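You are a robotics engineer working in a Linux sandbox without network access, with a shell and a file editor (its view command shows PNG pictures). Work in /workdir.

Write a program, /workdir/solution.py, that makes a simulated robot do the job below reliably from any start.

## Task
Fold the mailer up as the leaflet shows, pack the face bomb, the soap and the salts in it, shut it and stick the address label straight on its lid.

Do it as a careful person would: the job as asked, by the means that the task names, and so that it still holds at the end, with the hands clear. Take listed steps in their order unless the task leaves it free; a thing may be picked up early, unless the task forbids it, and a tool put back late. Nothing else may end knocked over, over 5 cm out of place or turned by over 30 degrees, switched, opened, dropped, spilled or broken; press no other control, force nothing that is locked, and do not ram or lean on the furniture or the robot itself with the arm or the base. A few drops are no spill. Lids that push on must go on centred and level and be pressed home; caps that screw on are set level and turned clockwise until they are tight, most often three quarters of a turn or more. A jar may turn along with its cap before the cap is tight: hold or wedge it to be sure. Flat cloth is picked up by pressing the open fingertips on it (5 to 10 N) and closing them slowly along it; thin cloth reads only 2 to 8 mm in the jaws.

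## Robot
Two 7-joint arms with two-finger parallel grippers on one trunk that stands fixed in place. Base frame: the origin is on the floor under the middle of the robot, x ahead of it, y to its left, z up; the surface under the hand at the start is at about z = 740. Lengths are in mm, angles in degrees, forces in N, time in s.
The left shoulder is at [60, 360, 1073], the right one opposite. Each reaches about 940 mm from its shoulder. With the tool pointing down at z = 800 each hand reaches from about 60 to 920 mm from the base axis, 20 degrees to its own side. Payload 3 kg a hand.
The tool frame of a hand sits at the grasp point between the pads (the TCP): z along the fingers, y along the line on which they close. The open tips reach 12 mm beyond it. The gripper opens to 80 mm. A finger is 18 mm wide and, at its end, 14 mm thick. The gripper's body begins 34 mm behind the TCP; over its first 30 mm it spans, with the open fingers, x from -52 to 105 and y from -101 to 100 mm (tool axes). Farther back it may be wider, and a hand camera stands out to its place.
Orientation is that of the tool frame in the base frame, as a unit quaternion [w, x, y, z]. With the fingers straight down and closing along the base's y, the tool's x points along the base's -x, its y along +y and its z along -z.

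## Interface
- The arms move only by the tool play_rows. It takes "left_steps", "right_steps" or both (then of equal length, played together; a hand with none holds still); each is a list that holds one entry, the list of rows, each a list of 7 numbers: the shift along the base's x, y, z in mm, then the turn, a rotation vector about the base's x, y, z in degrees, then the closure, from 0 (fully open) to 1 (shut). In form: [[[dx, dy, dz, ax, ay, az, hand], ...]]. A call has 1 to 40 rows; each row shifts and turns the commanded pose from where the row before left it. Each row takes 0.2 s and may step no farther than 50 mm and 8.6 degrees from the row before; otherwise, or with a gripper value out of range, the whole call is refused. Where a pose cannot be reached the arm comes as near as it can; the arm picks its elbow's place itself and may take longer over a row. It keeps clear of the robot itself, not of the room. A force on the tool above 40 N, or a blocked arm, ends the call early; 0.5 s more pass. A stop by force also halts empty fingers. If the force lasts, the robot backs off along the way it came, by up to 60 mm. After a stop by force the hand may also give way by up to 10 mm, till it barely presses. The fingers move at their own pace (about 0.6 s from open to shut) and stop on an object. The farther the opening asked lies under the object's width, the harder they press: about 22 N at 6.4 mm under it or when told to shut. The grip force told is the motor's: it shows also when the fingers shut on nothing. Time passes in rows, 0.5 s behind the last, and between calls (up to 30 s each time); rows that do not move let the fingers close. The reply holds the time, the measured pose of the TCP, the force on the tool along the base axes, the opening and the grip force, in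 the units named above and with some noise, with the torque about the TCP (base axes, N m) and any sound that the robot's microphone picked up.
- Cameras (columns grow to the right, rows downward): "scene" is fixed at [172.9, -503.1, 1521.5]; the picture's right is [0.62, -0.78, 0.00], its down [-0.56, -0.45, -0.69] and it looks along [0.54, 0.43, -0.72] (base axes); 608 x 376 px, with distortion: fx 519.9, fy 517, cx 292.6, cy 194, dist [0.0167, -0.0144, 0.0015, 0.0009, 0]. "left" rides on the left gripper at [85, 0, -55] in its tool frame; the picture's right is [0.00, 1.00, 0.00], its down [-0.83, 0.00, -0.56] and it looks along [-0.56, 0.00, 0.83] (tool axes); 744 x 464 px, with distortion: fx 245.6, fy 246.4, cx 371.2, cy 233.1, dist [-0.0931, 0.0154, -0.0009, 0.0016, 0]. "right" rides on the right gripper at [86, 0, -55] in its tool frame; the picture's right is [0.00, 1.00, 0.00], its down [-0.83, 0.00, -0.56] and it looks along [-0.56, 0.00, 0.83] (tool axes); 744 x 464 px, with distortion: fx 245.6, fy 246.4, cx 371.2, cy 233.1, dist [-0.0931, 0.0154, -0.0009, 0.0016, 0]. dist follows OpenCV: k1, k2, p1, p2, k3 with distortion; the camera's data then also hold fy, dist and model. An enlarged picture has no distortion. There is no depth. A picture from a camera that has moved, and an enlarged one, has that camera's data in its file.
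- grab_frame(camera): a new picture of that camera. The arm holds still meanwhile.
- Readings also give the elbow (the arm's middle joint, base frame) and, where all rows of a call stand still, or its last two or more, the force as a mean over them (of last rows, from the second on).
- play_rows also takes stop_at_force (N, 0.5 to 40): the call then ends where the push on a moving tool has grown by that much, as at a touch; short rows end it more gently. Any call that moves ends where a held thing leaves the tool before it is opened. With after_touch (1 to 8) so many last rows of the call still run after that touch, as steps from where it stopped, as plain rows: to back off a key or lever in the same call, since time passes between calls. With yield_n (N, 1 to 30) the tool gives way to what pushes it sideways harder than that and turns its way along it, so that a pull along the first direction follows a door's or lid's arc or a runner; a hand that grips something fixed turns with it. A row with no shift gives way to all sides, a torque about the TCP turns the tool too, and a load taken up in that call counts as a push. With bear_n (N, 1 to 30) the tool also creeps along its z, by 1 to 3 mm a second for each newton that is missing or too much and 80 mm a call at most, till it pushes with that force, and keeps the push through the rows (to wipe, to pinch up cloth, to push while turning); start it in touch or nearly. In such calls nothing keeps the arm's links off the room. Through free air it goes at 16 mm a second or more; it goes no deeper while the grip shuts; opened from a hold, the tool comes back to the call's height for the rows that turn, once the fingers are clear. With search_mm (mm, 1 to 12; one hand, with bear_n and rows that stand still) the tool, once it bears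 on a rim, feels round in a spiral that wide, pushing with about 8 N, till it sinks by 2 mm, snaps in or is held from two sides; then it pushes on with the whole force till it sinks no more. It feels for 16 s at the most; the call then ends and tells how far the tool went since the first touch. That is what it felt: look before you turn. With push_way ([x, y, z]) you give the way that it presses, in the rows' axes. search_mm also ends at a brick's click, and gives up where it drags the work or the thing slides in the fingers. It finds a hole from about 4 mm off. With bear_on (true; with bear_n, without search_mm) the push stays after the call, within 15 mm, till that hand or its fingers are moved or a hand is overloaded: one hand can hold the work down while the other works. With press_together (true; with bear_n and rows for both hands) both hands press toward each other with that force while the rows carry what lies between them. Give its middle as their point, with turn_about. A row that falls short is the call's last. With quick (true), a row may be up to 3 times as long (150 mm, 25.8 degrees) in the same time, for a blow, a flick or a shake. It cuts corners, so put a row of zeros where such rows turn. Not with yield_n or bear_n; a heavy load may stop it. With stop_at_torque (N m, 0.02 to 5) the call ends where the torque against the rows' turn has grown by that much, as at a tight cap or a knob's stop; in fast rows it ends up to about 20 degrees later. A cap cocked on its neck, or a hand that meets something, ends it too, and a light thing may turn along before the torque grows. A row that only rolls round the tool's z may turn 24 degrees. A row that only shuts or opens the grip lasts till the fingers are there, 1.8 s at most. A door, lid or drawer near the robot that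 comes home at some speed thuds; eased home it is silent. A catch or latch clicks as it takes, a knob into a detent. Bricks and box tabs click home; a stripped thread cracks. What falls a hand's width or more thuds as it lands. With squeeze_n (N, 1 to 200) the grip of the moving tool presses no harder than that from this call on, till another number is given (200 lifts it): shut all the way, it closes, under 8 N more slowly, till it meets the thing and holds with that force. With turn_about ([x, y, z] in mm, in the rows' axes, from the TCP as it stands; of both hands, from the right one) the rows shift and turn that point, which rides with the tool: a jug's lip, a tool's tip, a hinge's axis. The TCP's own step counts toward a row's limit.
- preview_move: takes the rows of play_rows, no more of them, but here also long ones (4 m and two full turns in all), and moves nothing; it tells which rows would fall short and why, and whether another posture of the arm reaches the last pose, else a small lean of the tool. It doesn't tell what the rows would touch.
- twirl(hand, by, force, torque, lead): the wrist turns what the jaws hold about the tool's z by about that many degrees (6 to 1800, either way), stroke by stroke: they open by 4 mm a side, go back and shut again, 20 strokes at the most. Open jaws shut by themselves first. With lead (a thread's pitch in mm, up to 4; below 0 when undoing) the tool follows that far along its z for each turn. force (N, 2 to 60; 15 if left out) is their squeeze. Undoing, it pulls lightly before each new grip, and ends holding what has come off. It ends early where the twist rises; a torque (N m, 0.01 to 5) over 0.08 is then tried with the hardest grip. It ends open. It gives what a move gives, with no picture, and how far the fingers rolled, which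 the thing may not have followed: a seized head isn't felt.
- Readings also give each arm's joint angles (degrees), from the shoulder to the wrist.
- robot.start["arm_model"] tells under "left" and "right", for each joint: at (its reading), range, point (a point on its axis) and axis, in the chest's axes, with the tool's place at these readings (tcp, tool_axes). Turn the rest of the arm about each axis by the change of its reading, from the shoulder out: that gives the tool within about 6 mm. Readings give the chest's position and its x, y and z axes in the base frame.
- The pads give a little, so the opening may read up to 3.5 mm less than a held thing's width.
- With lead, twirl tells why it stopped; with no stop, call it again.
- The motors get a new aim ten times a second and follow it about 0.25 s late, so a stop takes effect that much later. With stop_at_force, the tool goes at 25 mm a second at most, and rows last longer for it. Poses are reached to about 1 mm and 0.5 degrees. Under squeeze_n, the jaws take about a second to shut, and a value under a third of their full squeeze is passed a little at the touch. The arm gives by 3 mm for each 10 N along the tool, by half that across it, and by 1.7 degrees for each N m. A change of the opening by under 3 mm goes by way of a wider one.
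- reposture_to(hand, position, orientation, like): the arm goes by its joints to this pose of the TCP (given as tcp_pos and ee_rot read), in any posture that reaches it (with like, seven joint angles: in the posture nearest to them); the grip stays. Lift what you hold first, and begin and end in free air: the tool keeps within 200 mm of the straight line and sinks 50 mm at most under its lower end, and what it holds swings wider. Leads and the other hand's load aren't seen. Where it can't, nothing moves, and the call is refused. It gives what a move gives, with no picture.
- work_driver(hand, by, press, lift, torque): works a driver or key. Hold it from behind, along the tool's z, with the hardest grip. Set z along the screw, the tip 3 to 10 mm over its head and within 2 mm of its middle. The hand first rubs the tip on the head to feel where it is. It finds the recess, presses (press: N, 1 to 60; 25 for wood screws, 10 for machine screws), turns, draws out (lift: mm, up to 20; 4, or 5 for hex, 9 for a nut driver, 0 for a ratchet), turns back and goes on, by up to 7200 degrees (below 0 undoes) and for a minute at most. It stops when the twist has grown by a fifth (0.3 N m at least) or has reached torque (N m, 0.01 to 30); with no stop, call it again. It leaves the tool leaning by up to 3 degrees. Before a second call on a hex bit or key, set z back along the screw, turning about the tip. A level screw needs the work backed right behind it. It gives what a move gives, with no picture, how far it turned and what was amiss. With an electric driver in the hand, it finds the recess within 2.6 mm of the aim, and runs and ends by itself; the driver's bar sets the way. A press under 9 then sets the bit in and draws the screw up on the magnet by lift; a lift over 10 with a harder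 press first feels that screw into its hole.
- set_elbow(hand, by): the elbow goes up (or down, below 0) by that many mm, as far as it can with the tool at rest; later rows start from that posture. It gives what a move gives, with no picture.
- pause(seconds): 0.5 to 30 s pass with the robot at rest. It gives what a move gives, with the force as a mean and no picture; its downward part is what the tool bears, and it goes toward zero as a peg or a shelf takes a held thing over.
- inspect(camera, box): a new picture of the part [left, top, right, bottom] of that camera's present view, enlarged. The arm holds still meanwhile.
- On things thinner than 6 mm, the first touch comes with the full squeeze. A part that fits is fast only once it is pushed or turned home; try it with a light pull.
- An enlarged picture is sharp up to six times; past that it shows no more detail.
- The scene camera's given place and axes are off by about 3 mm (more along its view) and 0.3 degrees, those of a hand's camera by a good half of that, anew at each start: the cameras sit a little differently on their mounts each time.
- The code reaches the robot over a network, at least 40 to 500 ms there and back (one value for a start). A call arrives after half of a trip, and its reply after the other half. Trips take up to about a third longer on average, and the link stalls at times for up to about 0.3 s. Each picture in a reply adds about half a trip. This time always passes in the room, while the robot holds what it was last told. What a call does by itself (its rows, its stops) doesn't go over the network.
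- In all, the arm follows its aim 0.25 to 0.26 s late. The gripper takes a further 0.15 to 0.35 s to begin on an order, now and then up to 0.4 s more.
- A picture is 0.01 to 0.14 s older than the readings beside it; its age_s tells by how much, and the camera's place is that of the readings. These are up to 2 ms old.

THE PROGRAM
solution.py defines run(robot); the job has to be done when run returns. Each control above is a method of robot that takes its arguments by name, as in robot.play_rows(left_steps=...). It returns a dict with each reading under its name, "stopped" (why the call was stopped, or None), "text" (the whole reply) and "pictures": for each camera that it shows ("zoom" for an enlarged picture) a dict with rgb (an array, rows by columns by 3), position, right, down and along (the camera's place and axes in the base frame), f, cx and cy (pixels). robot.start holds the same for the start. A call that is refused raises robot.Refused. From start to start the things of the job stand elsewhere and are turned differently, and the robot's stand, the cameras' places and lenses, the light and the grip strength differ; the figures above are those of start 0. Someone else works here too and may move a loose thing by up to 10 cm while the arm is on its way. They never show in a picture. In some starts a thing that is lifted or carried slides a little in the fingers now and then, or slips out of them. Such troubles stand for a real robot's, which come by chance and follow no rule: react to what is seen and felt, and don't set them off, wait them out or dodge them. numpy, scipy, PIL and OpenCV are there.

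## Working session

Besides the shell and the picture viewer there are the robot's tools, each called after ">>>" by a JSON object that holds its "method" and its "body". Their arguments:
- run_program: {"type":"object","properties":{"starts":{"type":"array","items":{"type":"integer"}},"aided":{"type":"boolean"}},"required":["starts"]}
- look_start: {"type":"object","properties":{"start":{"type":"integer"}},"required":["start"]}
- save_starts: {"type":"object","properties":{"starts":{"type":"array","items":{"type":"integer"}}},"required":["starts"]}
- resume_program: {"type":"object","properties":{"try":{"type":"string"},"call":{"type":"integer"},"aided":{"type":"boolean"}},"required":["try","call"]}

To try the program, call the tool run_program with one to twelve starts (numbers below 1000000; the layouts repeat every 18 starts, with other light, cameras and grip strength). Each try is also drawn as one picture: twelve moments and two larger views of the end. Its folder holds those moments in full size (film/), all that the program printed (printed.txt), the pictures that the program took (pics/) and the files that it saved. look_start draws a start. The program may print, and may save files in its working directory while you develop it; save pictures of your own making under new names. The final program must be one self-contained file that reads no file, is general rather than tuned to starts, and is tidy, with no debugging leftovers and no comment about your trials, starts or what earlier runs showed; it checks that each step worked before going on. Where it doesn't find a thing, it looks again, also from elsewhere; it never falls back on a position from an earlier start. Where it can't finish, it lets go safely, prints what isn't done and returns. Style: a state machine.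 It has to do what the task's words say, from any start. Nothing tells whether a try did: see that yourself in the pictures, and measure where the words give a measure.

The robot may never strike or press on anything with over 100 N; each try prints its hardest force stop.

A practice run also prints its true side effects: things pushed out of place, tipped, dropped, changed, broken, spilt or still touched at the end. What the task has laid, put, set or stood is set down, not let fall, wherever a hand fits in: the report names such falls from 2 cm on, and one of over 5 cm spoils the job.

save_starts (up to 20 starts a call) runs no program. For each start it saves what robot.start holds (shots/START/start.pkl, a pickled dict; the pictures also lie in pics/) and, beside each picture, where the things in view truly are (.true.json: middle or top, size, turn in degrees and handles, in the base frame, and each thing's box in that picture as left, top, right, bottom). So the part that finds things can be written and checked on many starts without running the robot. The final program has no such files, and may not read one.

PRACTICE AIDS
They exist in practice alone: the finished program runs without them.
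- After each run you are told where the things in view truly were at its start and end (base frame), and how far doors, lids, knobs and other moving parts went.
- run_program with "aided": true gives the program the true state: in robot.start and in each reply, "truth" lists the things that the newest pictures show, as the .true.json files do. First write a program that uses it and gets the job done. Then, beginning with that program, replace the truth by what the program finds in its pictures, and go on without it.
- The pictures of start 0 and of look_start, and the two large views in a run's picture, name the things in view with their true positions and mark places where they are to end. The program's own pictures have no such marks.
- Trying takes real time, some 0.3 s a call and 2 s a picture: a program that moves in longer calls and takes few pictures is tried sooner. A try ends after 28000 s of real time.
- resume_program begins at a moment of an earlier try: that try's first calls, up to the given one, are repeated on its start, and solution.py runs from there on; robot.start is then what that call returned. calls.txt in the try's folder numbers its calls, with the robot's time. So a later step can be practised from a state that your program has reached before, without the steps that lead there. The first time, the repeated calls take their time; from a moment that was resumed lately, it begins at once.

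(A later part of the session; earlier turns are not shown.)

View /workdir/pics/m.png

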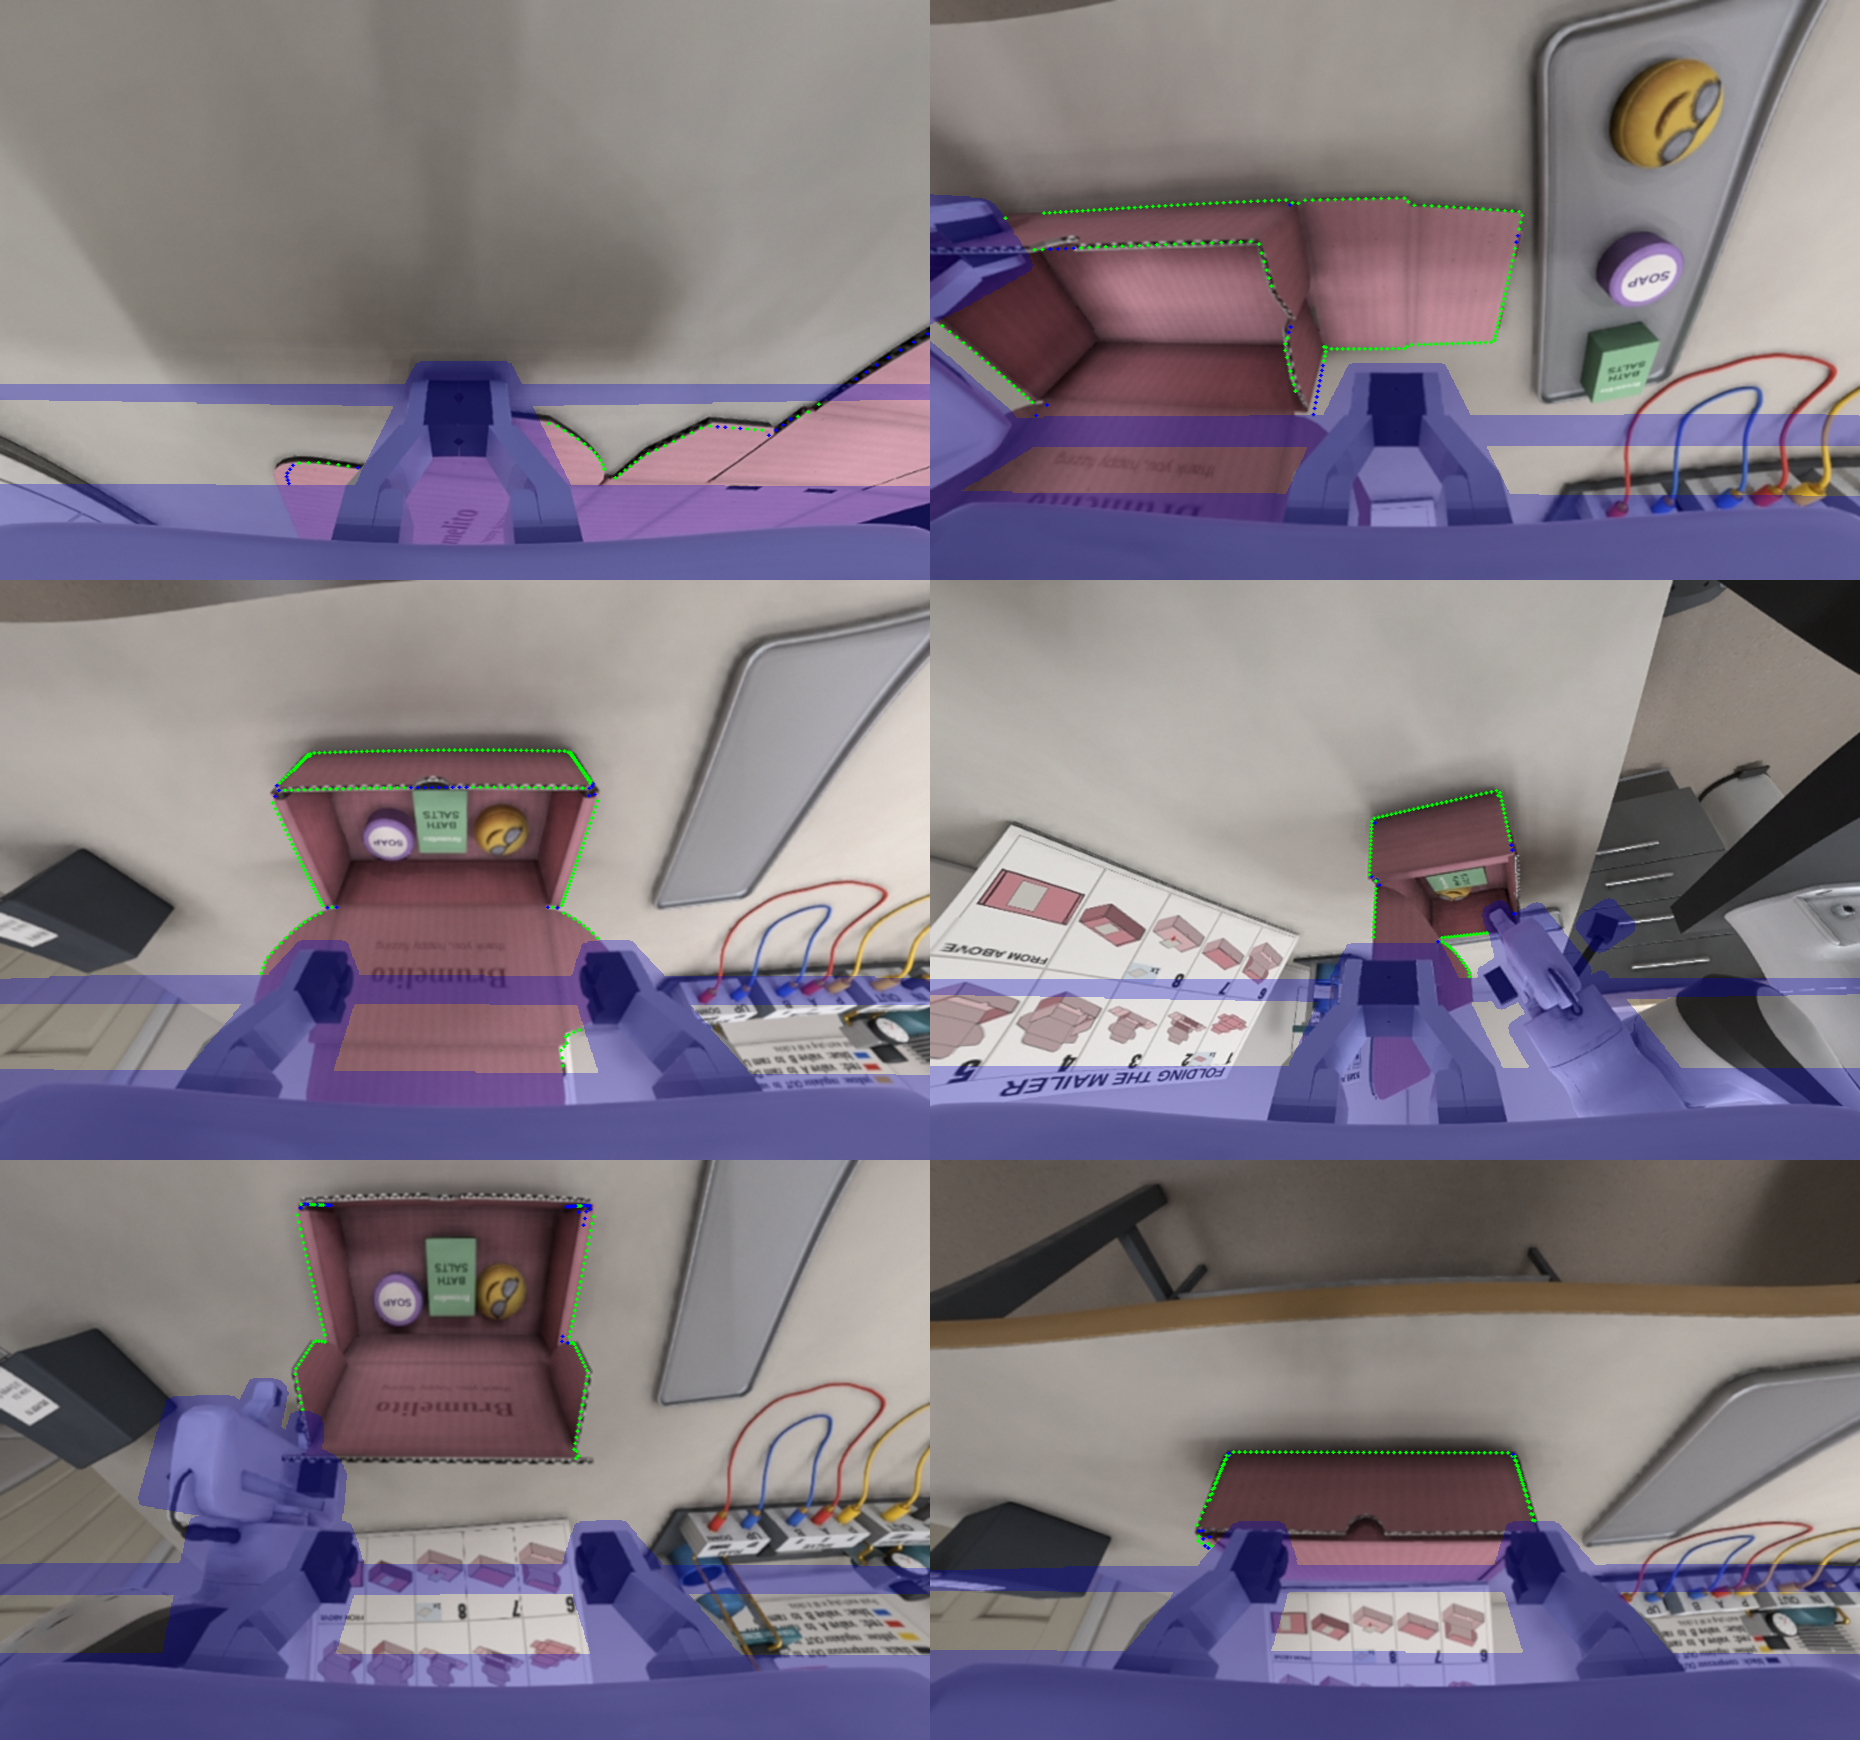

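```bash
cd /workdir; ls; ls src dev; wc -l src/* dev/*.py; cat src/s1_geometry.py
```

```text
dev
last
mont.py
pics
runs
shots
solution.py
src
start0
dev:
a1.py
arm.py
e1.py
e2.py
e3.py
e4.py
e5.py
e6.py
f1.py
geo.py
jl.py
l1.py
l1_old.py
lay.py
lib0.py
lib1.py
m.py
mk
ortho.py
ov.py
p1.py
t.py
tch.py

src:
d_truth.py
s1_geometry.py
s2_vision.py
t1.py
tv.py
   10 src/d_truth.py
  238 src/s1_geometry.py
  154 src/s2_vision.py
   13 src/t1.py
   17 src/tv.py
   27 dev/a1.py
   35 dev/arm.py
   20 dev/e1.py
   17 dev/e2.py
   32 dev/e3.py
   38 dev/e4.py
   21 dev/e5.py
   21 dev/e6.py
  113 dev/f1.py
   83 dev/geo.py
    7 dev/jl.py
   46 dev/l1.py
   52 dev/l1_old.py
    1 dev/lay.py
  104 dev/lib0.py
  144 dev/lib1.py
   13 dev/m.py
   29 dev/ortho.py
   13 dev/ov.py
   18 dev/p1.py
    5 dev/t.py
   19 dev/tch.py
 1290 total
"""Fold a mailer, pack three goods in it, shut it and stick the address label on its lid.

Lengths are in mm, angles in degrees, forces in N. Places on the mailer are given as (u, v, z):
from the middle of its base toward its right wall, toward its lid, and up from the table.
"""
import re
from collections import namedtuple
from itertools import product

import cv2
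import numpy as np
from scipy.optimize import least_squares
from scipy.spatial.transform import Rotation

L, R = "left", "right"
HANDS = (L, R)
OTHER = {L: R, R: L}
SIDE = {L: -1, R: 1}
TABLE = 740.0
SHOULDER = {L: (60.0, 360.0), R: (60.0, -360.0)}

# Points on the end of the fingers, in tool axes. The toe is on the camera's side.
TIP, TOE, HEEL = (0, 0, 12.2), (8.7, 0, 12.2), (-8.7, 0, 12.2)
FINGER = 14.0


class Trouble(Exception):
    """A step did not go as planned."""


# ------------------------------------------------------------------------------ geometry

def vec(*values):
    return np.array(values, float)


def sin(angle):
    return np.sin(np.radians(angle))


def cos(angle):
    return np.cos(np.radians(angle))


def bearing(x, y):
    return np.degrees(np.arctan2(y, x))


def wrap(angle, period=360):
    return (angle + period / 2) % period - period / 2


def unit(vectors):
    return vectors / (np.linalg.norm(vectors, axis=-1, keepdims=True) + 1e-9)


def dot(a, b):
    return (a * b).sum(-1)


X, Y, Z = np.eye(3)


def rot(axis, angle=1.0):
    return cv2.Rodrigues(np.radians(angle) * np.asarray(axis, float))[0]


def turn_between(a, b):
    """The rotation vector, in degrees, from pose a to pose b."""
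    return np.degrees(Rotation.from_matrix(b.axes @ a.axes.T).as_rotvec())


def rectangle(u0, u1, v0, v1):
    return [(u0, v0), (u1, v0), (u1, v1), (u0, v1)]


class Pose(namedtuple("Pose", "place axes width")):
    """Where a hand's TCP is, how the tool is turned and how far the jaws are open."""

    def by(self, shift):
        return self._replace(place=self.place + shift)

    def up(self, height):
        return self.by(height * Z)

    def grip(self, width):
        return self._replace(width=width)

    def turned(self, about, axis, angle):
        turn = rot(axis, angle)
        return Pose(about + turn @ (self.place - about), turn @ self.axes, self.width)

    def point(self, local):
        return np.asarray(local) @ self.axes.T + self.place


class Frame:
    """Level axes on the table. With side -1, all that is given in them is mirrored in u."""

    def __init__(self, x, y, yaw, side=1):
        self.origin, self.yaw, self.side = vec(x, y, TABLE), yaw, side
        self.axes = rot(Z, yaw)

    def shift(self, u, v, z=0):
        return self.axes @ vec(self.side * u, v, z)

    def point(self, u, v, z=0):
        return self.origin + self.shift(u, v, z)

    def local(self, point):
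        return (point - self.origin) @ self.axes

    def __call__(self, u, v, z, head=-90, pitch=0, roll=0, width=0, at=TIP):
        """The pose that brings the tool's point `at` to (u, v, z).

        head is the side that the camera is on, counted from +u. pitch leans the wrist toward
        the camera, roll toward the side 90 degrees anticlockwise from it.
        """
        if self.side < 0:
            head, roll, at = 180 - head, -roll, vec(1, -1, 1) * at
        axes = rot(Z, self.yaw + head) @ rot(Y, pitch) @ rot(X, 180 - roll)
        return Pose(self.point(u, v, z) - axes @ vec(*at), axes, width)


ROOM = Frame(0, 0, 0)


def hand_parts(width):
    """The corners of the convex parts of a hand, in tool axes."""
    ring = [(55 * cos(a), 55 * sin(a), z) for a in range(0, 360, 45) for z in (-110, -270)]
    parts = [product((-22, 22), (-101, 101), (-34, -100)), product((-52, -30), (-17, 17), (-45, -80)),
             product((80, 112), (-13, 13), (-52, -82)), ring]
    finger = ((0, 12.2), (FINGER, 12.2), (26, -34), (0, -34))
    parts += [[(x, side * (width / 2 + y), z) for x in (-9, 9) for y, z in finger] for side in (-1, 1)]
    return [vec(*part) for part in parts]


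# ------------------------------------------------------------------------------ the mailer

# A panel hangs on its parent by a crease that lies `at` along `out` in the flat blank.
Panel = namedtuple("Panel", "parent out at outline")
CARD = 3.0
LID_HINGE, LID_LENGTH = vec(54, 59.5), 104.5


def cut_blank():
    """The mailer's panels, each with its outline in the flat blank, anticlockwise."""
    def mirrored(outline, su, sv=1):
        return [(su * u, sv * v) for u, v in outline][::su * sv]

    flap = [(82.5, 216.5), (82.5, 248), (77, 262), (62.5, 268)]
    ear = [(95, 57), (141, 57), (145, 61), (144.5, 94), (119, 108), (95, 110)]
    wing = [(87, 115), (95, 116), (103, 119), (111, 125), (120, 134), (129, 147), (136, 159),
            (136, 193), (87, 210)]
    inner = [(163, -51.5), (219, -48.3), (219, 48.3), (163, 51.5)]
    panels = {"base": Panel(None, None, 0, rectangle(-98.2, 98.2, -54, 54)),
              "front wall": Panel("base", -Y, 54, rectangle(-95, 95, -112, -54)),
              "back wall": Panel("base", Y, 54, rectangle(-95, 95, 54, 112)),
              "lid": Panel("back wall", Y, 112, rectangle(-87, 87, 112, 216.5)),
              "flap": Panel("lid", Y, 216.5, flap + mirrored(flap, -1))}
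    for name, side in SIDE.items():
        for part, parent, at, outline in (
                ("front ear", "front wall", 95, mirrored(ear, 1, -1)),
                ("back ear", "back wall", 95, ear),
                ("wing", "lid", 87, wing),
                ("outer wall", "base", 98.2, rectangle(98.2, 156.2, -55.5, 55.5)),
                ("wall top", name + " outer wall", 156.2, rectangle(156.2, 163, -51.5, 51.5)),
                ("inner wall", name + " wall top", 163, inner)):
            panels[f"{name} {part}"] = Panel(parent, side * X, at, mirrored(outline, side))
    return panels


PANELS = cut_blank()
NAMES = list(PANELS)


def borders(outline):
    """The outward normals of a convex outline's sides, and their distances from the origin."""
    corners = vec(*outline)
    normals = unit((np.roll(corners, -1, 0) - corners) @ [[0, -1], [1, 0]])
    return normals, dot(normals, corners)


BORDERS = [borders(panel.outline) for panel in PANELS.values()]


def outside(border, points):
    """How far points lie outside a convex outline; below 0 within it."""
    return (points[..., :2] @ border[0].T - border[1]).max(-1)


def sample_rims(step=4.0):
    """Points along all cut edges and creases: panel, place, outward normal, whether it is cut."""
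    rows = []
    for index, panel in enumerate(PANELS.values()):
        corners = vec(*panel.outline)
        for a, b, normal in zip(corners, np.roll(corners, -1, 0), BORDERS[index][0]):
            count = int(np.linalg.norm(b - a) / step)
            for place in (a + (b - a) * (k + 0.5) / count for k in range(count)):
                joins = [i for i, border in enumerate(BORDERS) if outside(border, place + normal / 2) < 0]
                if not joins or joins[0] < index:
                    rows.append((index, (*place, 0), (*normal, 0), not joins))
    return [np.array(column) for column in zip(*rows)]


RIM_PANEL, RIM_PLACE, RIM_NORMAL, RIM_CUT = sample_rims()


class Mailer(dict):
    """The mailer's place (x, y, yaw) and the angle of each crease, by its panel's name."""

    def __missing__(self, name):
        return 0.0

    def changed(self, values):
        return Mailer({**self, **dict(values)})

    def frame(self, hand=R):
        """Its axes, mirrored for the left hand, so that +u is on that hand's side."""
        return Frame(self["x"], self["y"], self["yaw"], SIDE[hand])

    def panels(self):
        """For each panel, the turn and the shift that take it from the flat blank into the room."""
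        frame = self.frame()
        placed = {"base": (frame.axes, frame.point(0, 0, CARD / 2))}
        for name in NAMES[1:]:
            parent, out, at, _ = PANELS[name]
            turn, shift = placed[parent]
            folded = turn @ rot((out[1], -out[0], 0), self[name])
            placed[name] = folded, shift + (turn - folded) @ out * at
        return [np.array(column) for column in zip(*placed.values())]

    def point(self, name, u, v):
        """Where a panel's point (u, v) of the flat blank is now, in the mailer's axes."""
        turn, shift = (column[NAMES.index(name)] for column in self.panels())
        return self.frame().local(turn @ vec(u, v, 0) + shift)
```

```bash
cd /workdir; cat src/s2_vision.py; cat src/d_truth.py src/tv.py src/t1.py
```

```text
# ------------------------------------------------------------------------------ seeing

class View:
    """A picture with its camera. mount corrects the camera: a shift and a turn in its own axes."""

    def __init__(self, picture, mount, hands=()):
        self.picture, self.mount = picture, mount
        self.focus = vec(picture["f"], picture.get("fy", picture["f"]))
        self.middle = vec(picture["cx"], picture["cy"])
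        self.lens = vec(*picture.get("dist", np.zeros(5)))
        rgb = cv2.GaussianBlur(np.float32(picture["rgb"]), (0, 0), 0.7)
        dull = rgb[(rgb.min(2) > 0.75 * rgb.max(2)) & (rgb.min(2) > 50)]
        cast = np.median(dull / dull.mean(1, keepdims=True), 0) if len(dull) else np.ones(3)
        self.rgb = rgb / np.float32(cast)
        red, green, blue = self.rgb.transpose(2, 0, 1)
        self.light = self.rgb.mean(2)
        self.pink = red - green + np.minimum(blue - green, 2 * (red - blue)) / 2
        self.hidden = np.zeros_like(self.light)
        for pose in hands:
            for part in hand_parts(pose.width):
                self.hide(pose.point(part))

    def camera(self):
        """The camera's place, and its axes as columns."""
        axes = vec(*(self.picture[key] for key in ("right", "down", "along"))).T
        return self.picture["position"] + axes @ self.mount[:3], axes @ rot(self.mount[3:])

    def project(self, points):
        """Pixels of points; far outside the picture for those that are out of sight."""
        eye, axes = self.camera()
        local = (points - eye) @ axes
        x, y = np.moveaxis(local[..., :2] / np.maximum(local[..., 2:], 1), -1, 0)
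        k1, k2, p1, p2, k3 = self.lens
        r2 = np.minimum(x * x + y * y, 6)
        radial = 1 + r2 * (k1 + r2 * (k2 + r2 * k3)) + (r2 < 6) * 2 * (p1 * y + p2 * x)
        return np.stack([x * radial + p2 * r2, y * radial + p1 * r2], -1) * self.focus + self.middle

    def hide(self, corners):
        """Mark what a convex body covers as not to be trusted."""
        eye, axes = self.camera()
        share = np.linspace(0, 1, 5)[:, None, None, None]
        points = (corners * share + corners[:, None] * (1 - share)).reshape(-1, 3)
        points = points[unit(points - eye) @ axes[:, 2] > 0.3]
        if len(points):
            hull = cv2.convexHull(np.int32(self.project(points)))
            cv2.fillConvexPoly(self.hidden, hull, 1)
            cv2.polylines(self.hidden, [hull], True, 1, 9)

    @staticmethod
    def sample(image, pixels, beyond=0):
        return cv2.remap(image, np.float32(pixels), None, cv2.INTER_LINEAR, borderValue=beyond)


def rim_points(mailer):
    """All rim points in the room, with their outward normals and those of their panels."""
    turns, shifts = (column[RIM_PANEL] for column in mailer.panels())
    return dot(turns, RIM_PLACE[:, None]) + shifts, dot(turns, RIM_NORMAL[:, None]), turns[:, :, 2]


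def first_hit(mailer, eye, rays, margin):
    """How far each ray from the eye runs before it meets each panel; panels by rays."""
    lengths = []
    for turn, shift, border in zip(*mailer.panels(), BORDERS):
        start, way = (eye - shift) @ turn, rays @ turn
        length = -start[2] / (way[:, 2] + 1e-9)
        meets = (length > 0) & (outside(border, start + way * length[:, None]) < margin)
        lengths.append(np.where(meets, length, np.inf))
    return np.array(lengths)


Edges = namedtuple("Edges", "rim offset pixel across found")


def find_edges(view, mailer, reach):
    """Look for the rims that should show, up to `reach` pixels from where the model has them.

    A rim shows as a step in pinkness where it stands against the room. Against another panel,
    a cut edge shows as a thin line that is not pink.
    """
    eye, _ = view.camera()
    points, outward, face = rim_points(mailer)
    rays, distance = unit(points - eye), np.linalg.norm(points - eye, axis=1)
    aside = unit(np.cross(np.cross(face, outward), rays))
    aside *= np.sign(dot(aside, outward))[:, None]
    hits = first_hit(mailer, eye, rays, 2.0)
    hits[RIM_PANEL, np.arange(len(rays))] = np.inf
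    step = np.isinf(first_hit(mailer, eye, unit(points + 5 * aside - eye), 1.5).min(0))
    line = RIM_CUT & ~step & (dot(outward, rays) < -0.55) & (points[:, 2] > TABLE + 8)
    shows = (hits.min(0) > distance - 3) & (line | step & (np.abs(dot(face, rays)) > 0.15))
    near_face = -np.sign(dot(face, rays))[:, None] * face
    offset = np.where(RIM_CUT[:, None], near_face, aside) * step[:, None] * CARD / 2
    pixel = view.project(points + offset)
    along = unit(view.project(points + offset + np.cross(face, outward)) - pixel)
    across = along @ [[0, -1], [1, 0]]
    across *= np.sign(dot(across, view.project(points + offset + aside) - pixel))[:, None]
    rim = np.flatnonzero(shows & (view.sample(view.hidden, pixel[None], 1)[0] < 0.5))
    offset, pixel, along, across, step = (a[rim] for a in (offset, pixel, along, across, step))
    if not len(rim):
        return Edges(rim, offset, pixel, across, step)

    wide, rows = 7, np.arange(len(rim))
    shifts = np.arange(-2 * reach - wide, 2 * reach + wide + 1) / 2
    grid = pixel[:, None] + across[:, None] * shifts[:, None]
    pink = np.mean([view.sample(view.pink, grid + k * along[:, None]) for k in (-1.5, 0, 1.5)], 0)

    def beside(k, profile=pink):
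        return profile[:, wide + k:len(shifts) - wide + k]

    response = np.where(step[:, None], beside(-3) - beside(3),
                        np.minimum(beside(-wide), beside(wide)) - (beside(-1) + beside(1)) / 2)
    best = response.argmax(1)
    inner = beside(-wide)[rows, best]
    found = ((inner > 0.16 * beside(-wide, view.sample(view.light, grid))[rows, best] + 2)
             & (response[rows, best] > np.where(step, 0.4, 0.3) * inner)
             & (best > 0) & (best < 4 * reach))
    return Edges(rim, offset, pixel + across * shifts[wide + best][:, None], across, found)


def agreement(views, mailer, reach=3):
    """Rim points found less half of those missed."""
    found = np.concatenate([find_edges(view, mailer, reach).found for view in views])
    return found.sum() - 0.5 * (~found).sum()


def share_found(views, mailer, names=NAMES):
    """The share of these panels' rims that shows where the model has it."""
    edges = [find_edges(view, mailer, 3) for view in views]
    panels = [NAMES.index(name) for name in names]
    found = np.concatenate([e.found[np.isin(RIM_PANEL[e.rim], panels)] for e in edges])
    return found.sum() / (len(found) + 2)


def refine(views, mailer, free, mounts=(), reaches=(10, 5, 3)):
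    """Fit the named values of the mailer, and the given camera mounts in place, to the views."""
    mount_spread = np.tile((2, 2, 3, 0.2, 0.2, 0.2), len(mounts))
    first = vec(*(mailer[name] for name in free))

    def misfit(values):
        for mount, new in zip(mounts, values[len(free):].reshape(-1, 6)):
            mount[:] = new
        points = rim_points(mailer.changed(zip(free, values)))[0]
        gaps = [dot(view.project(points[e.rim] + e.offset) - e.pixel, e.across)[e.found]
                for view, e in zip(views, edges)]
        return np.concatenate(gaps + [(values[:len(free)] - first) / 10, values[len(free):] / mount_spread])

    values = np.concatenate([first, *mounts])
    for reach in reaches:
        edges = [find_edges(view, mailer, reach) for view in views]
        values = least_squares(misfit, values, loss="cauchy", f_scale=reach / 4, max_nfev=12).x
        misfit(values)
        mailer = mailer.changed(zip(free, values))
    return mailer


def true_mailer(truth,m):
    T={t['name'][7:].replace('tuck ','').replace('lid wing','wing'):t for t in truth or [] if t['name'].startswith('mailer')}
    m=m.changed({n:t['now'] for n,t in T.items() if 'now' in t})
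    if '' in T: m=m.changed({'x':T['']['centre'][0],'y':T['']['centre'][1],'yaw':m['yaw']+wrap(T['']['yaw']-m['yaw'])})
    piv=[n for n in T if 'pivot' in T[n] and 'ear' not in n and 'wing' not in n and (PANELS[n].parent=='base' or PANELS[n].parent in T and PANELS[PANELS[n].parent].parent in list(T)+['base'])]
    def res(x):
        k=m.changed(zip(('x','y','yaw'),x)); Rs,ts=k.panels()
        r=[(Rs[NAMES.index(n)]@(PANELS[n].out*PANELS[n].at)+ts[NAMES.index(n)]-T[n]['pivot'])[:2] for n in piv]
        return np.concatenate(r+[(x-[m['x'],m['y'],m['yaw']])*(1 if '' in T else .01)])
    return m.changed(zip(('x','y','yaw'),least_squares(res,[m['x'],m['y'],m['yaw']]).x))
"""dev helpers for vision tests"""
import pickle,glob,time
for f in('s1_geometry','s2_vision'): exec(open('/workdir/src/%s.py'%f).read())
np.set_printoptions(precision=1,suppress=True,linewidth=170)
exec(open('/workdir/src/d_truth.py').read())
def pose_of(r,h):
    q=r[h+'_ee_rot']; return Pose(vec(*r[h+'_tcp_pos']),Rotation.from_quat([*q[1:],q[0]]).as_matrix(),r[h+'_width'])
def draw(view,m,reach=3,sc=1.5):
    im=cv2.resize(view.picture['rgb'][...,::-1],None,fx=sc,fy=sc,interpolation=cv2.INTER_CUBIC)
    hid=cv2.resize(view.hidden,None,fx=sc,fy=sc)>.5; im[hid]=im[hid]*.7+vec(60,0,0)
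    e=find_edges(view,m,reach); P=view.project(rim_points(m)[0][e.rim]+e.offset)
    for p,ok in zip(P,e.found): cv2.circle(im,tuple(np.int32(((p+.5)*sc-.5)*16)),20,(0,255,0) if ok else (255,0,0),-1,cv2.LINE_AA,4)
    return im
def sheet(ims,cols,name='/workdir/pics/m.png'):
    h=max(i.shape[0] for i in ims); w=max(i.shape[1] for i in ims); out=np.zeros((h*-(-len(ims)//cols),w*cols,3),np.uint8)
    for k,i in enumerate(ims): out[k//cols*h:k//cols*h+i.shape[0],k%cols*w:k%cols*w+i.shape[1]]=i
    cv2.imwrite(name,out)
from tv import *
ims=[]
box={n:90 for n in NAMES if 'wall' in n or 'ear' in n}
for run,name,base in((63,'g60',{}),(41,'e',{'front wall':87,'back wall':85,**{n:90 for n in box if 'right' in n}}),(41,'box salts',box),(53,'g1right',box),(60,'c0',box),(60,'c2',{**box,'left wing':91,'right wing':91})):
    S=pickle.load(open(glob.glob(f'/workdir/runs/{run:03d}_*/S.pkl')[0],'rb')); p=S['S'][name]; m=Mailer(base)
    for e in S['log']:
        m=true_mailer(e.get('truth'),m)
        if e.get('n')==p['read'].get('n'): break
    t=time.time(); v=View(p,np.zeros(6),[pose_of(p['last'],h) for h in HANDS]); t1=time.time()
    k=refine([v],m,['x','y','yaw']); t2=time.time(); a=agreement([v],k)
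    print(run,name,[round(k[n]-m[n],1) for n in('x','y','yaw')],round(share_found([v],k),2),a,'%.2f %.2f %.3f'%(t1-t,t2-t1,time.time()-t2))
    ims.append(draw(v,k,sc=1.25))
sheet(ims,2); print({k:v for k,v in p.items() if k in('position','right','down')})
```

```bash
cd /workdir; cat dev/lib1.py; cat dev/mk; cat last
```

```text
import numpy as np, json, pickle, cv2, io, builtins, re
from collections import namedtuple
from PIL import Image
from scipy.spatial.transform import Rotation as Rot
np.set_printoptions(precision=1,suppress=True,linewidth=170)
L,R='left','right'; HANDS=(L,R); OTHER={L:R,R:L}; TABLE=740.
BUF=io.StringIO()
def print(*a,**k): builtins.print(*a,file=BUF,**k)
def V(*a): return np.array(a,float)
def sin(a): return np.sin(np.radians(a))
def cos(a): return np.cos(np.radians(a))
def rot(ax,deg):
    a={'x':(1,0,0),'y':(0,1,0),'z':(0,0,1)}[ax] if isinstance(ax,str) else ax
    a=np.array(a,float); return Rot.from_rotvec(a/np.linalg.norm(a)*np.radians(deg)).as_matrix()
def q2R(q): return Rot.from_quat([q[1],q[2],q[3],q[0]]).as_matrix()
def R2q(R):
    q=Rot.from_matrix(R).as_quat(); return [float(q[3]),float(q[0]),float(q[1]),float(q[2])]
class Pose(namedtuple('Pose','p R w')):
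    def by(s,*d): return Pose(s.p+np.ravel(d),s.R,s.w)
    def up(s,z): return s.by(0,0,z)
    def turned(s,about,axis,deg): Q=rot(axis,deg); return Pose(about+Q@(s.p-about),Q@s.R,s.w)
    def grip(s,w): return Pose(s.p,s.R,w)
TIP=(0,0,12.2); TOE=(8.7,0,12.2); HEEL=(-8.7,0,12.2)
class Frame:
    def __init__(s,x,y,yaw,z=TABLE,side=1):
        s.c=V(x,y,z); s.yaw=yaw; s.R=rot('z',yaw); s.side=side
    def mirror(s,side): return Frame(*s.c[:2],s.yaw,s.c[2],side)
    def P(s,u,v,z): return s.c+s.R@V(s.side*u,v,z)
    def __call__(s,u,v,z,head=-90,pitch=0,roll=0,w=0,at=TIP):
        if s.side<0: head,roll,at=180-head,-roll,V(1,-1,1)*at
        R=s.R@rot('z',head)@rot('y',pitch)@rot('x',-roll)@np.diag([1.,-1,-1])
        return Pose(s.P(u,v,z)-R@V(*at),R,w)
    def loc(s,p): return s.R.T@(np.array(p)-s.c)
class Abort(Exception): pass
RESUME=None
def f(a,d=1): return '('+','.join('%.*f'%(d,x) for x in a)+')'
SHORT={'front wall':'F','back wall':'B','lid':'lid','tuck flap':'flap'}
for k,n in(('left','L'),('right','R')):
    for a,b in(('front ear','fe'),('back ear','be'),('lid wing','wg'),('outer wall','o'),('wall top','t'),('inner wall','i')): SHORT[k+' '+a]=b+n
class Rig:
    M=Frame(0,0,0,0)
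    strict=True; clicks=0; seen={}
    def __init__(s,robot):
        s.robot=robot; s.r=robot.start; s.log=[]; s.S={}; s.n=0; s.state={}
        if RESUME:
            s.n=RESUME['n']; s.aim={h:Pose(np.array(c[0]),np.array(c[1]),c[2]) for h,c in RESUME['cmd'].items()}; s.state=RESUME['state']; s.M=Frame(*s.state['M'])
        else: s.aim={h:s.at(h) for h in HANDS}
    def at(s,h): return Pose(V(*s.r[h+'_tcp_pos']),q2R(s.r[h+'_ee_rot']),s.r[h+'_width'])
    def F(s,h): return V(*s.r.get(h+'_mean force',s.r[h+'_force']))
    def stamp(s):
        if s.log: s.log[-1].update(n=s.n,cmd={h:[c[0].tolist(),c[1].tolist(),float(c[2])] for h,c in s.aim.items()},state=dict(s.state,M=[float(s.M.c[0]),float(s.M.c[1]),float(s.M.yaw)]))
    def sync(s,h): s.aim[h]=s.at(h).grip(s.aim[h].w); s.stamp()
    def take(s,r):
        s.n+=1; s.clicks+=sum(l.count('click') for l in r['text'].split('\n') if l.startswith('heard'))
        if 'left_tcp_pos' in r: s.r=r
        elif 'truth' in r: s.r['truth']=r['truth']
        s.log.append({k:v for k,v in r.items() if k!='pictures'}); s.stamp()
        if r.get('stopped') and 'held thing' not in r['stopped'] and 'as was asked' not in r['stopped']: print('   STOP',s.n,r['stopped'][11:80])
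        for l in r['text'].split('\n'):
            k=l.split(':')[0]
            if not any(k.endswith(e) for e in ('clock','tcp_pos','ee_rot','_force','_torque','_width','joint angles','_elbow','z of','position','axes','pictures','its own','mean force','so far','a turn')) and l!='taken' and not l.startswith('stopped'): print('   >',s.n,l[:200])
        return r
    def rows(s,h,way,v,w):
        a=s.aim[h]; out=[]
        for b in way:
            if not isinstance(b,Pose): v=b; continue
            rv=Rot.from_matrix(b.R@a.R.T).as_rotvec()
            n=max(1,int(np.ceil(max(np.linalg.norm(b.p-a.p)/(v*.2),np.degrees(np.linalg.norm(rv))/(w*.2)))))
            out+=[Pose(a.p+(b.p-a.p)*t,Rot.from_rotvec(rv*t).as_matrix()@a.R,b.w) for t in np.arange(1,n+1)/n]; a=b
        return out
    def play(s,aims,**kw):
        step=lambda a,b:[*map(float,b.p-a.p),*map(float,np.degrees(Rot.from_matrix(b.R@a.R.T).as_rotvec())),float(np.clip(1-b.w/80,0,1))]
        steps={h+'_steps':[[step(a,b) for a,b in zip([s.aim[h]]+way,way)]] for h,way in aims.items()}
        s.aim.update({h:way[-1] for h,way in aims.items()})
        return s.take(s.robot.play_rows(**steps,**kw))
    def go(s,h,*way,**kw): return s.both({h:way},**kw)
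    def both(s,ways,v=240,w=42,rest=0,jolts=2,**kw):
        rows={h:s.rows(h,way,v,w) for h,way in ways.items()}
        n=max(map(len,rows.values()))+rest
        for h in rows: rows[h]+=rows[h][-1:]*(n-len(rows[h]))
        i=0
        while i<n:
            r=s.play({h:rows[h][i:i+40] for h in rows},**kw)
            if r['stopped']:
                still={h:[s.aim[h]] for h in HANDS if h not in rows}
                for h in HANDS: s.sync(h)
                if 'stop_at_force' in kw: return False
                found=re.search(r'row (\d+)',r['stopped']); jolts-=.25 if 'held thing' in r['stopped'] else 1.5
                if not found or jolts<0: raise Abort()
                i=max(0,i+int(found[1])-3); 'held thing' in r['stopped'] or s.show('jolt')
                if still: s.both(still,v=12,rest=1,jolts=jolts)
                s.both({h:[rows[h][i]] for h in rows},v=30,jolts=jolts); continue
            short=[h for h in rows if h+' hand out of reach' in r['text']]
            if short:
                for h in short: s.sync(h)
                if s.strict: raise Abort()
                return False
            i+=40
        return True
    def check(s,ways):
        rows={}; n=max(map(len,ways.values()))
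        for h,way in ways.items():
            a=s.aim[h]; rows[h]=[]
            for b in list(way)+[way[-1]]*(n-len(way)):
                rows[h].append([*map(float,b.p-a.p),*map(float,np.degrees(Rot.from_matrix(b.R@a.R.T).as_rotvec())),float(np.clip(1-b.w/80,0,1))]); a=b
        s.n+=1
        return s.robot.preview_move(**{h+'_steps':[r] for h,r in rows.items()})['text']
    def press(s,h,pose,force,brace=(0,0,0)):
        s.go(h,pose.up(4),10,pose.up(-5),rest=2)
        for k in (0,1,1,1):
            E=s.F(h)-V(0,0,force)-k*V(*brace)
            if k and np.abs(E).max()<1.5: break
            s.go(h,s.aim[h].by(E/V(4,4,2.5)),v=8,rest=2)
    def ease(s,h,*way):
        a=s.aim[h].by(s.F(h)/V(4,4,2.6)); s.go(h,12,a,a.up(4),240,*way)
    def park(s,h,pose):
        q=s.r[h+'_joint angles']
        if q[5]>15 and abs(q[4])<90: return s.go(h,pose)
        s.aim[h]=pose.grip(s.aim[h].w)
        s.take(s.robot.reposture_to(hand=h,position=pose.p.tolist(),orientation=R2q(pose.R),like=[10,10,5,130,0,50,float(np.clip(q[6]+q[4],-200,110))]))
        print('    park',h,f(q,0),f(s.r[h+'_joint angles'],0))
    def pause(s,t): s.take(s.robot.pause(seconds=t))
    def keep(s,p,name):
        if name: s.S[name]=dict(p,read=s.log[-1],last={k:v for k,v in s.r.items() if k!='pictures'}); Image.fromarray(p['rgb']).save(name+'.png')
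        return p
    def grab(s,cam,name=None): return s.keep(s.take(s.robot.grab_frame(camera=cam))['pictures'][cam],name)
    def zoom(s,cam,box,name=None): return s.keep(s.take(s.robot.inspect(camera=cam,box=[int(b) for b in box]))['pictures']['zoom'],name)
    def T(s): return {t['name']:t for t in s.r.get('truth',[])}
    def ang(s,n): return s.T().get('mailer '+n,{}).get('now',np.nan)
    def frame(s):
        T=s.T(); m=T['mailer']; s.M=Frame(m['centre'][0],m['centre'][1],m['yaw']); s.stamp(); return s.M
    def show(s,tag='',hs=HANDS):
        T=s.T(); m=T.get('mailer')
        ang=' '.join(SHORT[n[7:]]+'=%.0f'%t['now'] for n,t in sorted(T.items()) if 'now' in t and n.startswith('mailer') and abs(t['now']-s.seen.get(n,0))>1.5 and not s.seen.update({n:t['now']}))
        if isinstance(hs,str): hs=[hs]
        hand=' '.join(h[0].upper()+f(s.M.loc(s.at(h).p+s.at(h).R@TIP),0)+f(s.M.R.T@s.F(h))+('w%.0f/%.0f'%(s.r[h+'_width'],s.r[h+'_finger_force']) if s.r[h+'_width']>.8 else '') for h in hs)
        box=f"M{f(s.M.loc(m['centre']),0)}{m['yaw']-s.M.yaw:.0f}/{m.get('tilt')}" if m else ''
        print(f"[{s.n}] {tag} {hand} {box} {ang}")
def run(robot):
    g=Rig(robot)
    try: main(g)
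    except Abort: g.show('ABORT')
    finally:
        pickle.dump({'log':g.log,'S':g.S},open('S.pkl','wb')); open('out.txt','w').write(BUF.getvalue())
#!/usr/bin/env python3
"""mk a.py b.py [@run:call] -> solution.py"""
import sys,pickle,glob,os
os.chdir('/workdir/dev'); out=''
for a in sys.argv[1:]:
    if a[0]=='@':
        run,n=a[1:].split(':'); d=glob.glob(f'/workdir/runs/{int(run):03d}_*')[0]
        e=[e for e in pickle.load(open(d+'/S.pkl','rb'))['log'] if e['n']==int(n)][0]
        out+='RESUME=%r\n'%{k:e[k] for k in('n','cmd','state') if k in e}; print(os.path.basename(d),n,e.get('clock'))
    else: out+=open(a).read()
open('../solution.py','w').write(out); compile(out,'solution.py','exec')
#!/bin/bash
# last [cols scale names...]: print the newest run's output and build a montage of its pictures
d=$(ls -d /workdir/runs/* | sort -V | tail -1); echo $d; grep -v '^\.\.\.\.' <(cat $d/out.txt $d/printed.txt 2>/dev/null) | cut -c1-260 | tail -${N:-80}
if [ $# -gt 2 ]; then c=$1; s=$2; shift; shift; cd $d; python3 /workdir/mont.py /workdir/pics/m.png $c $s $(for n in "$@"; do ls $n.png; done); fi
```

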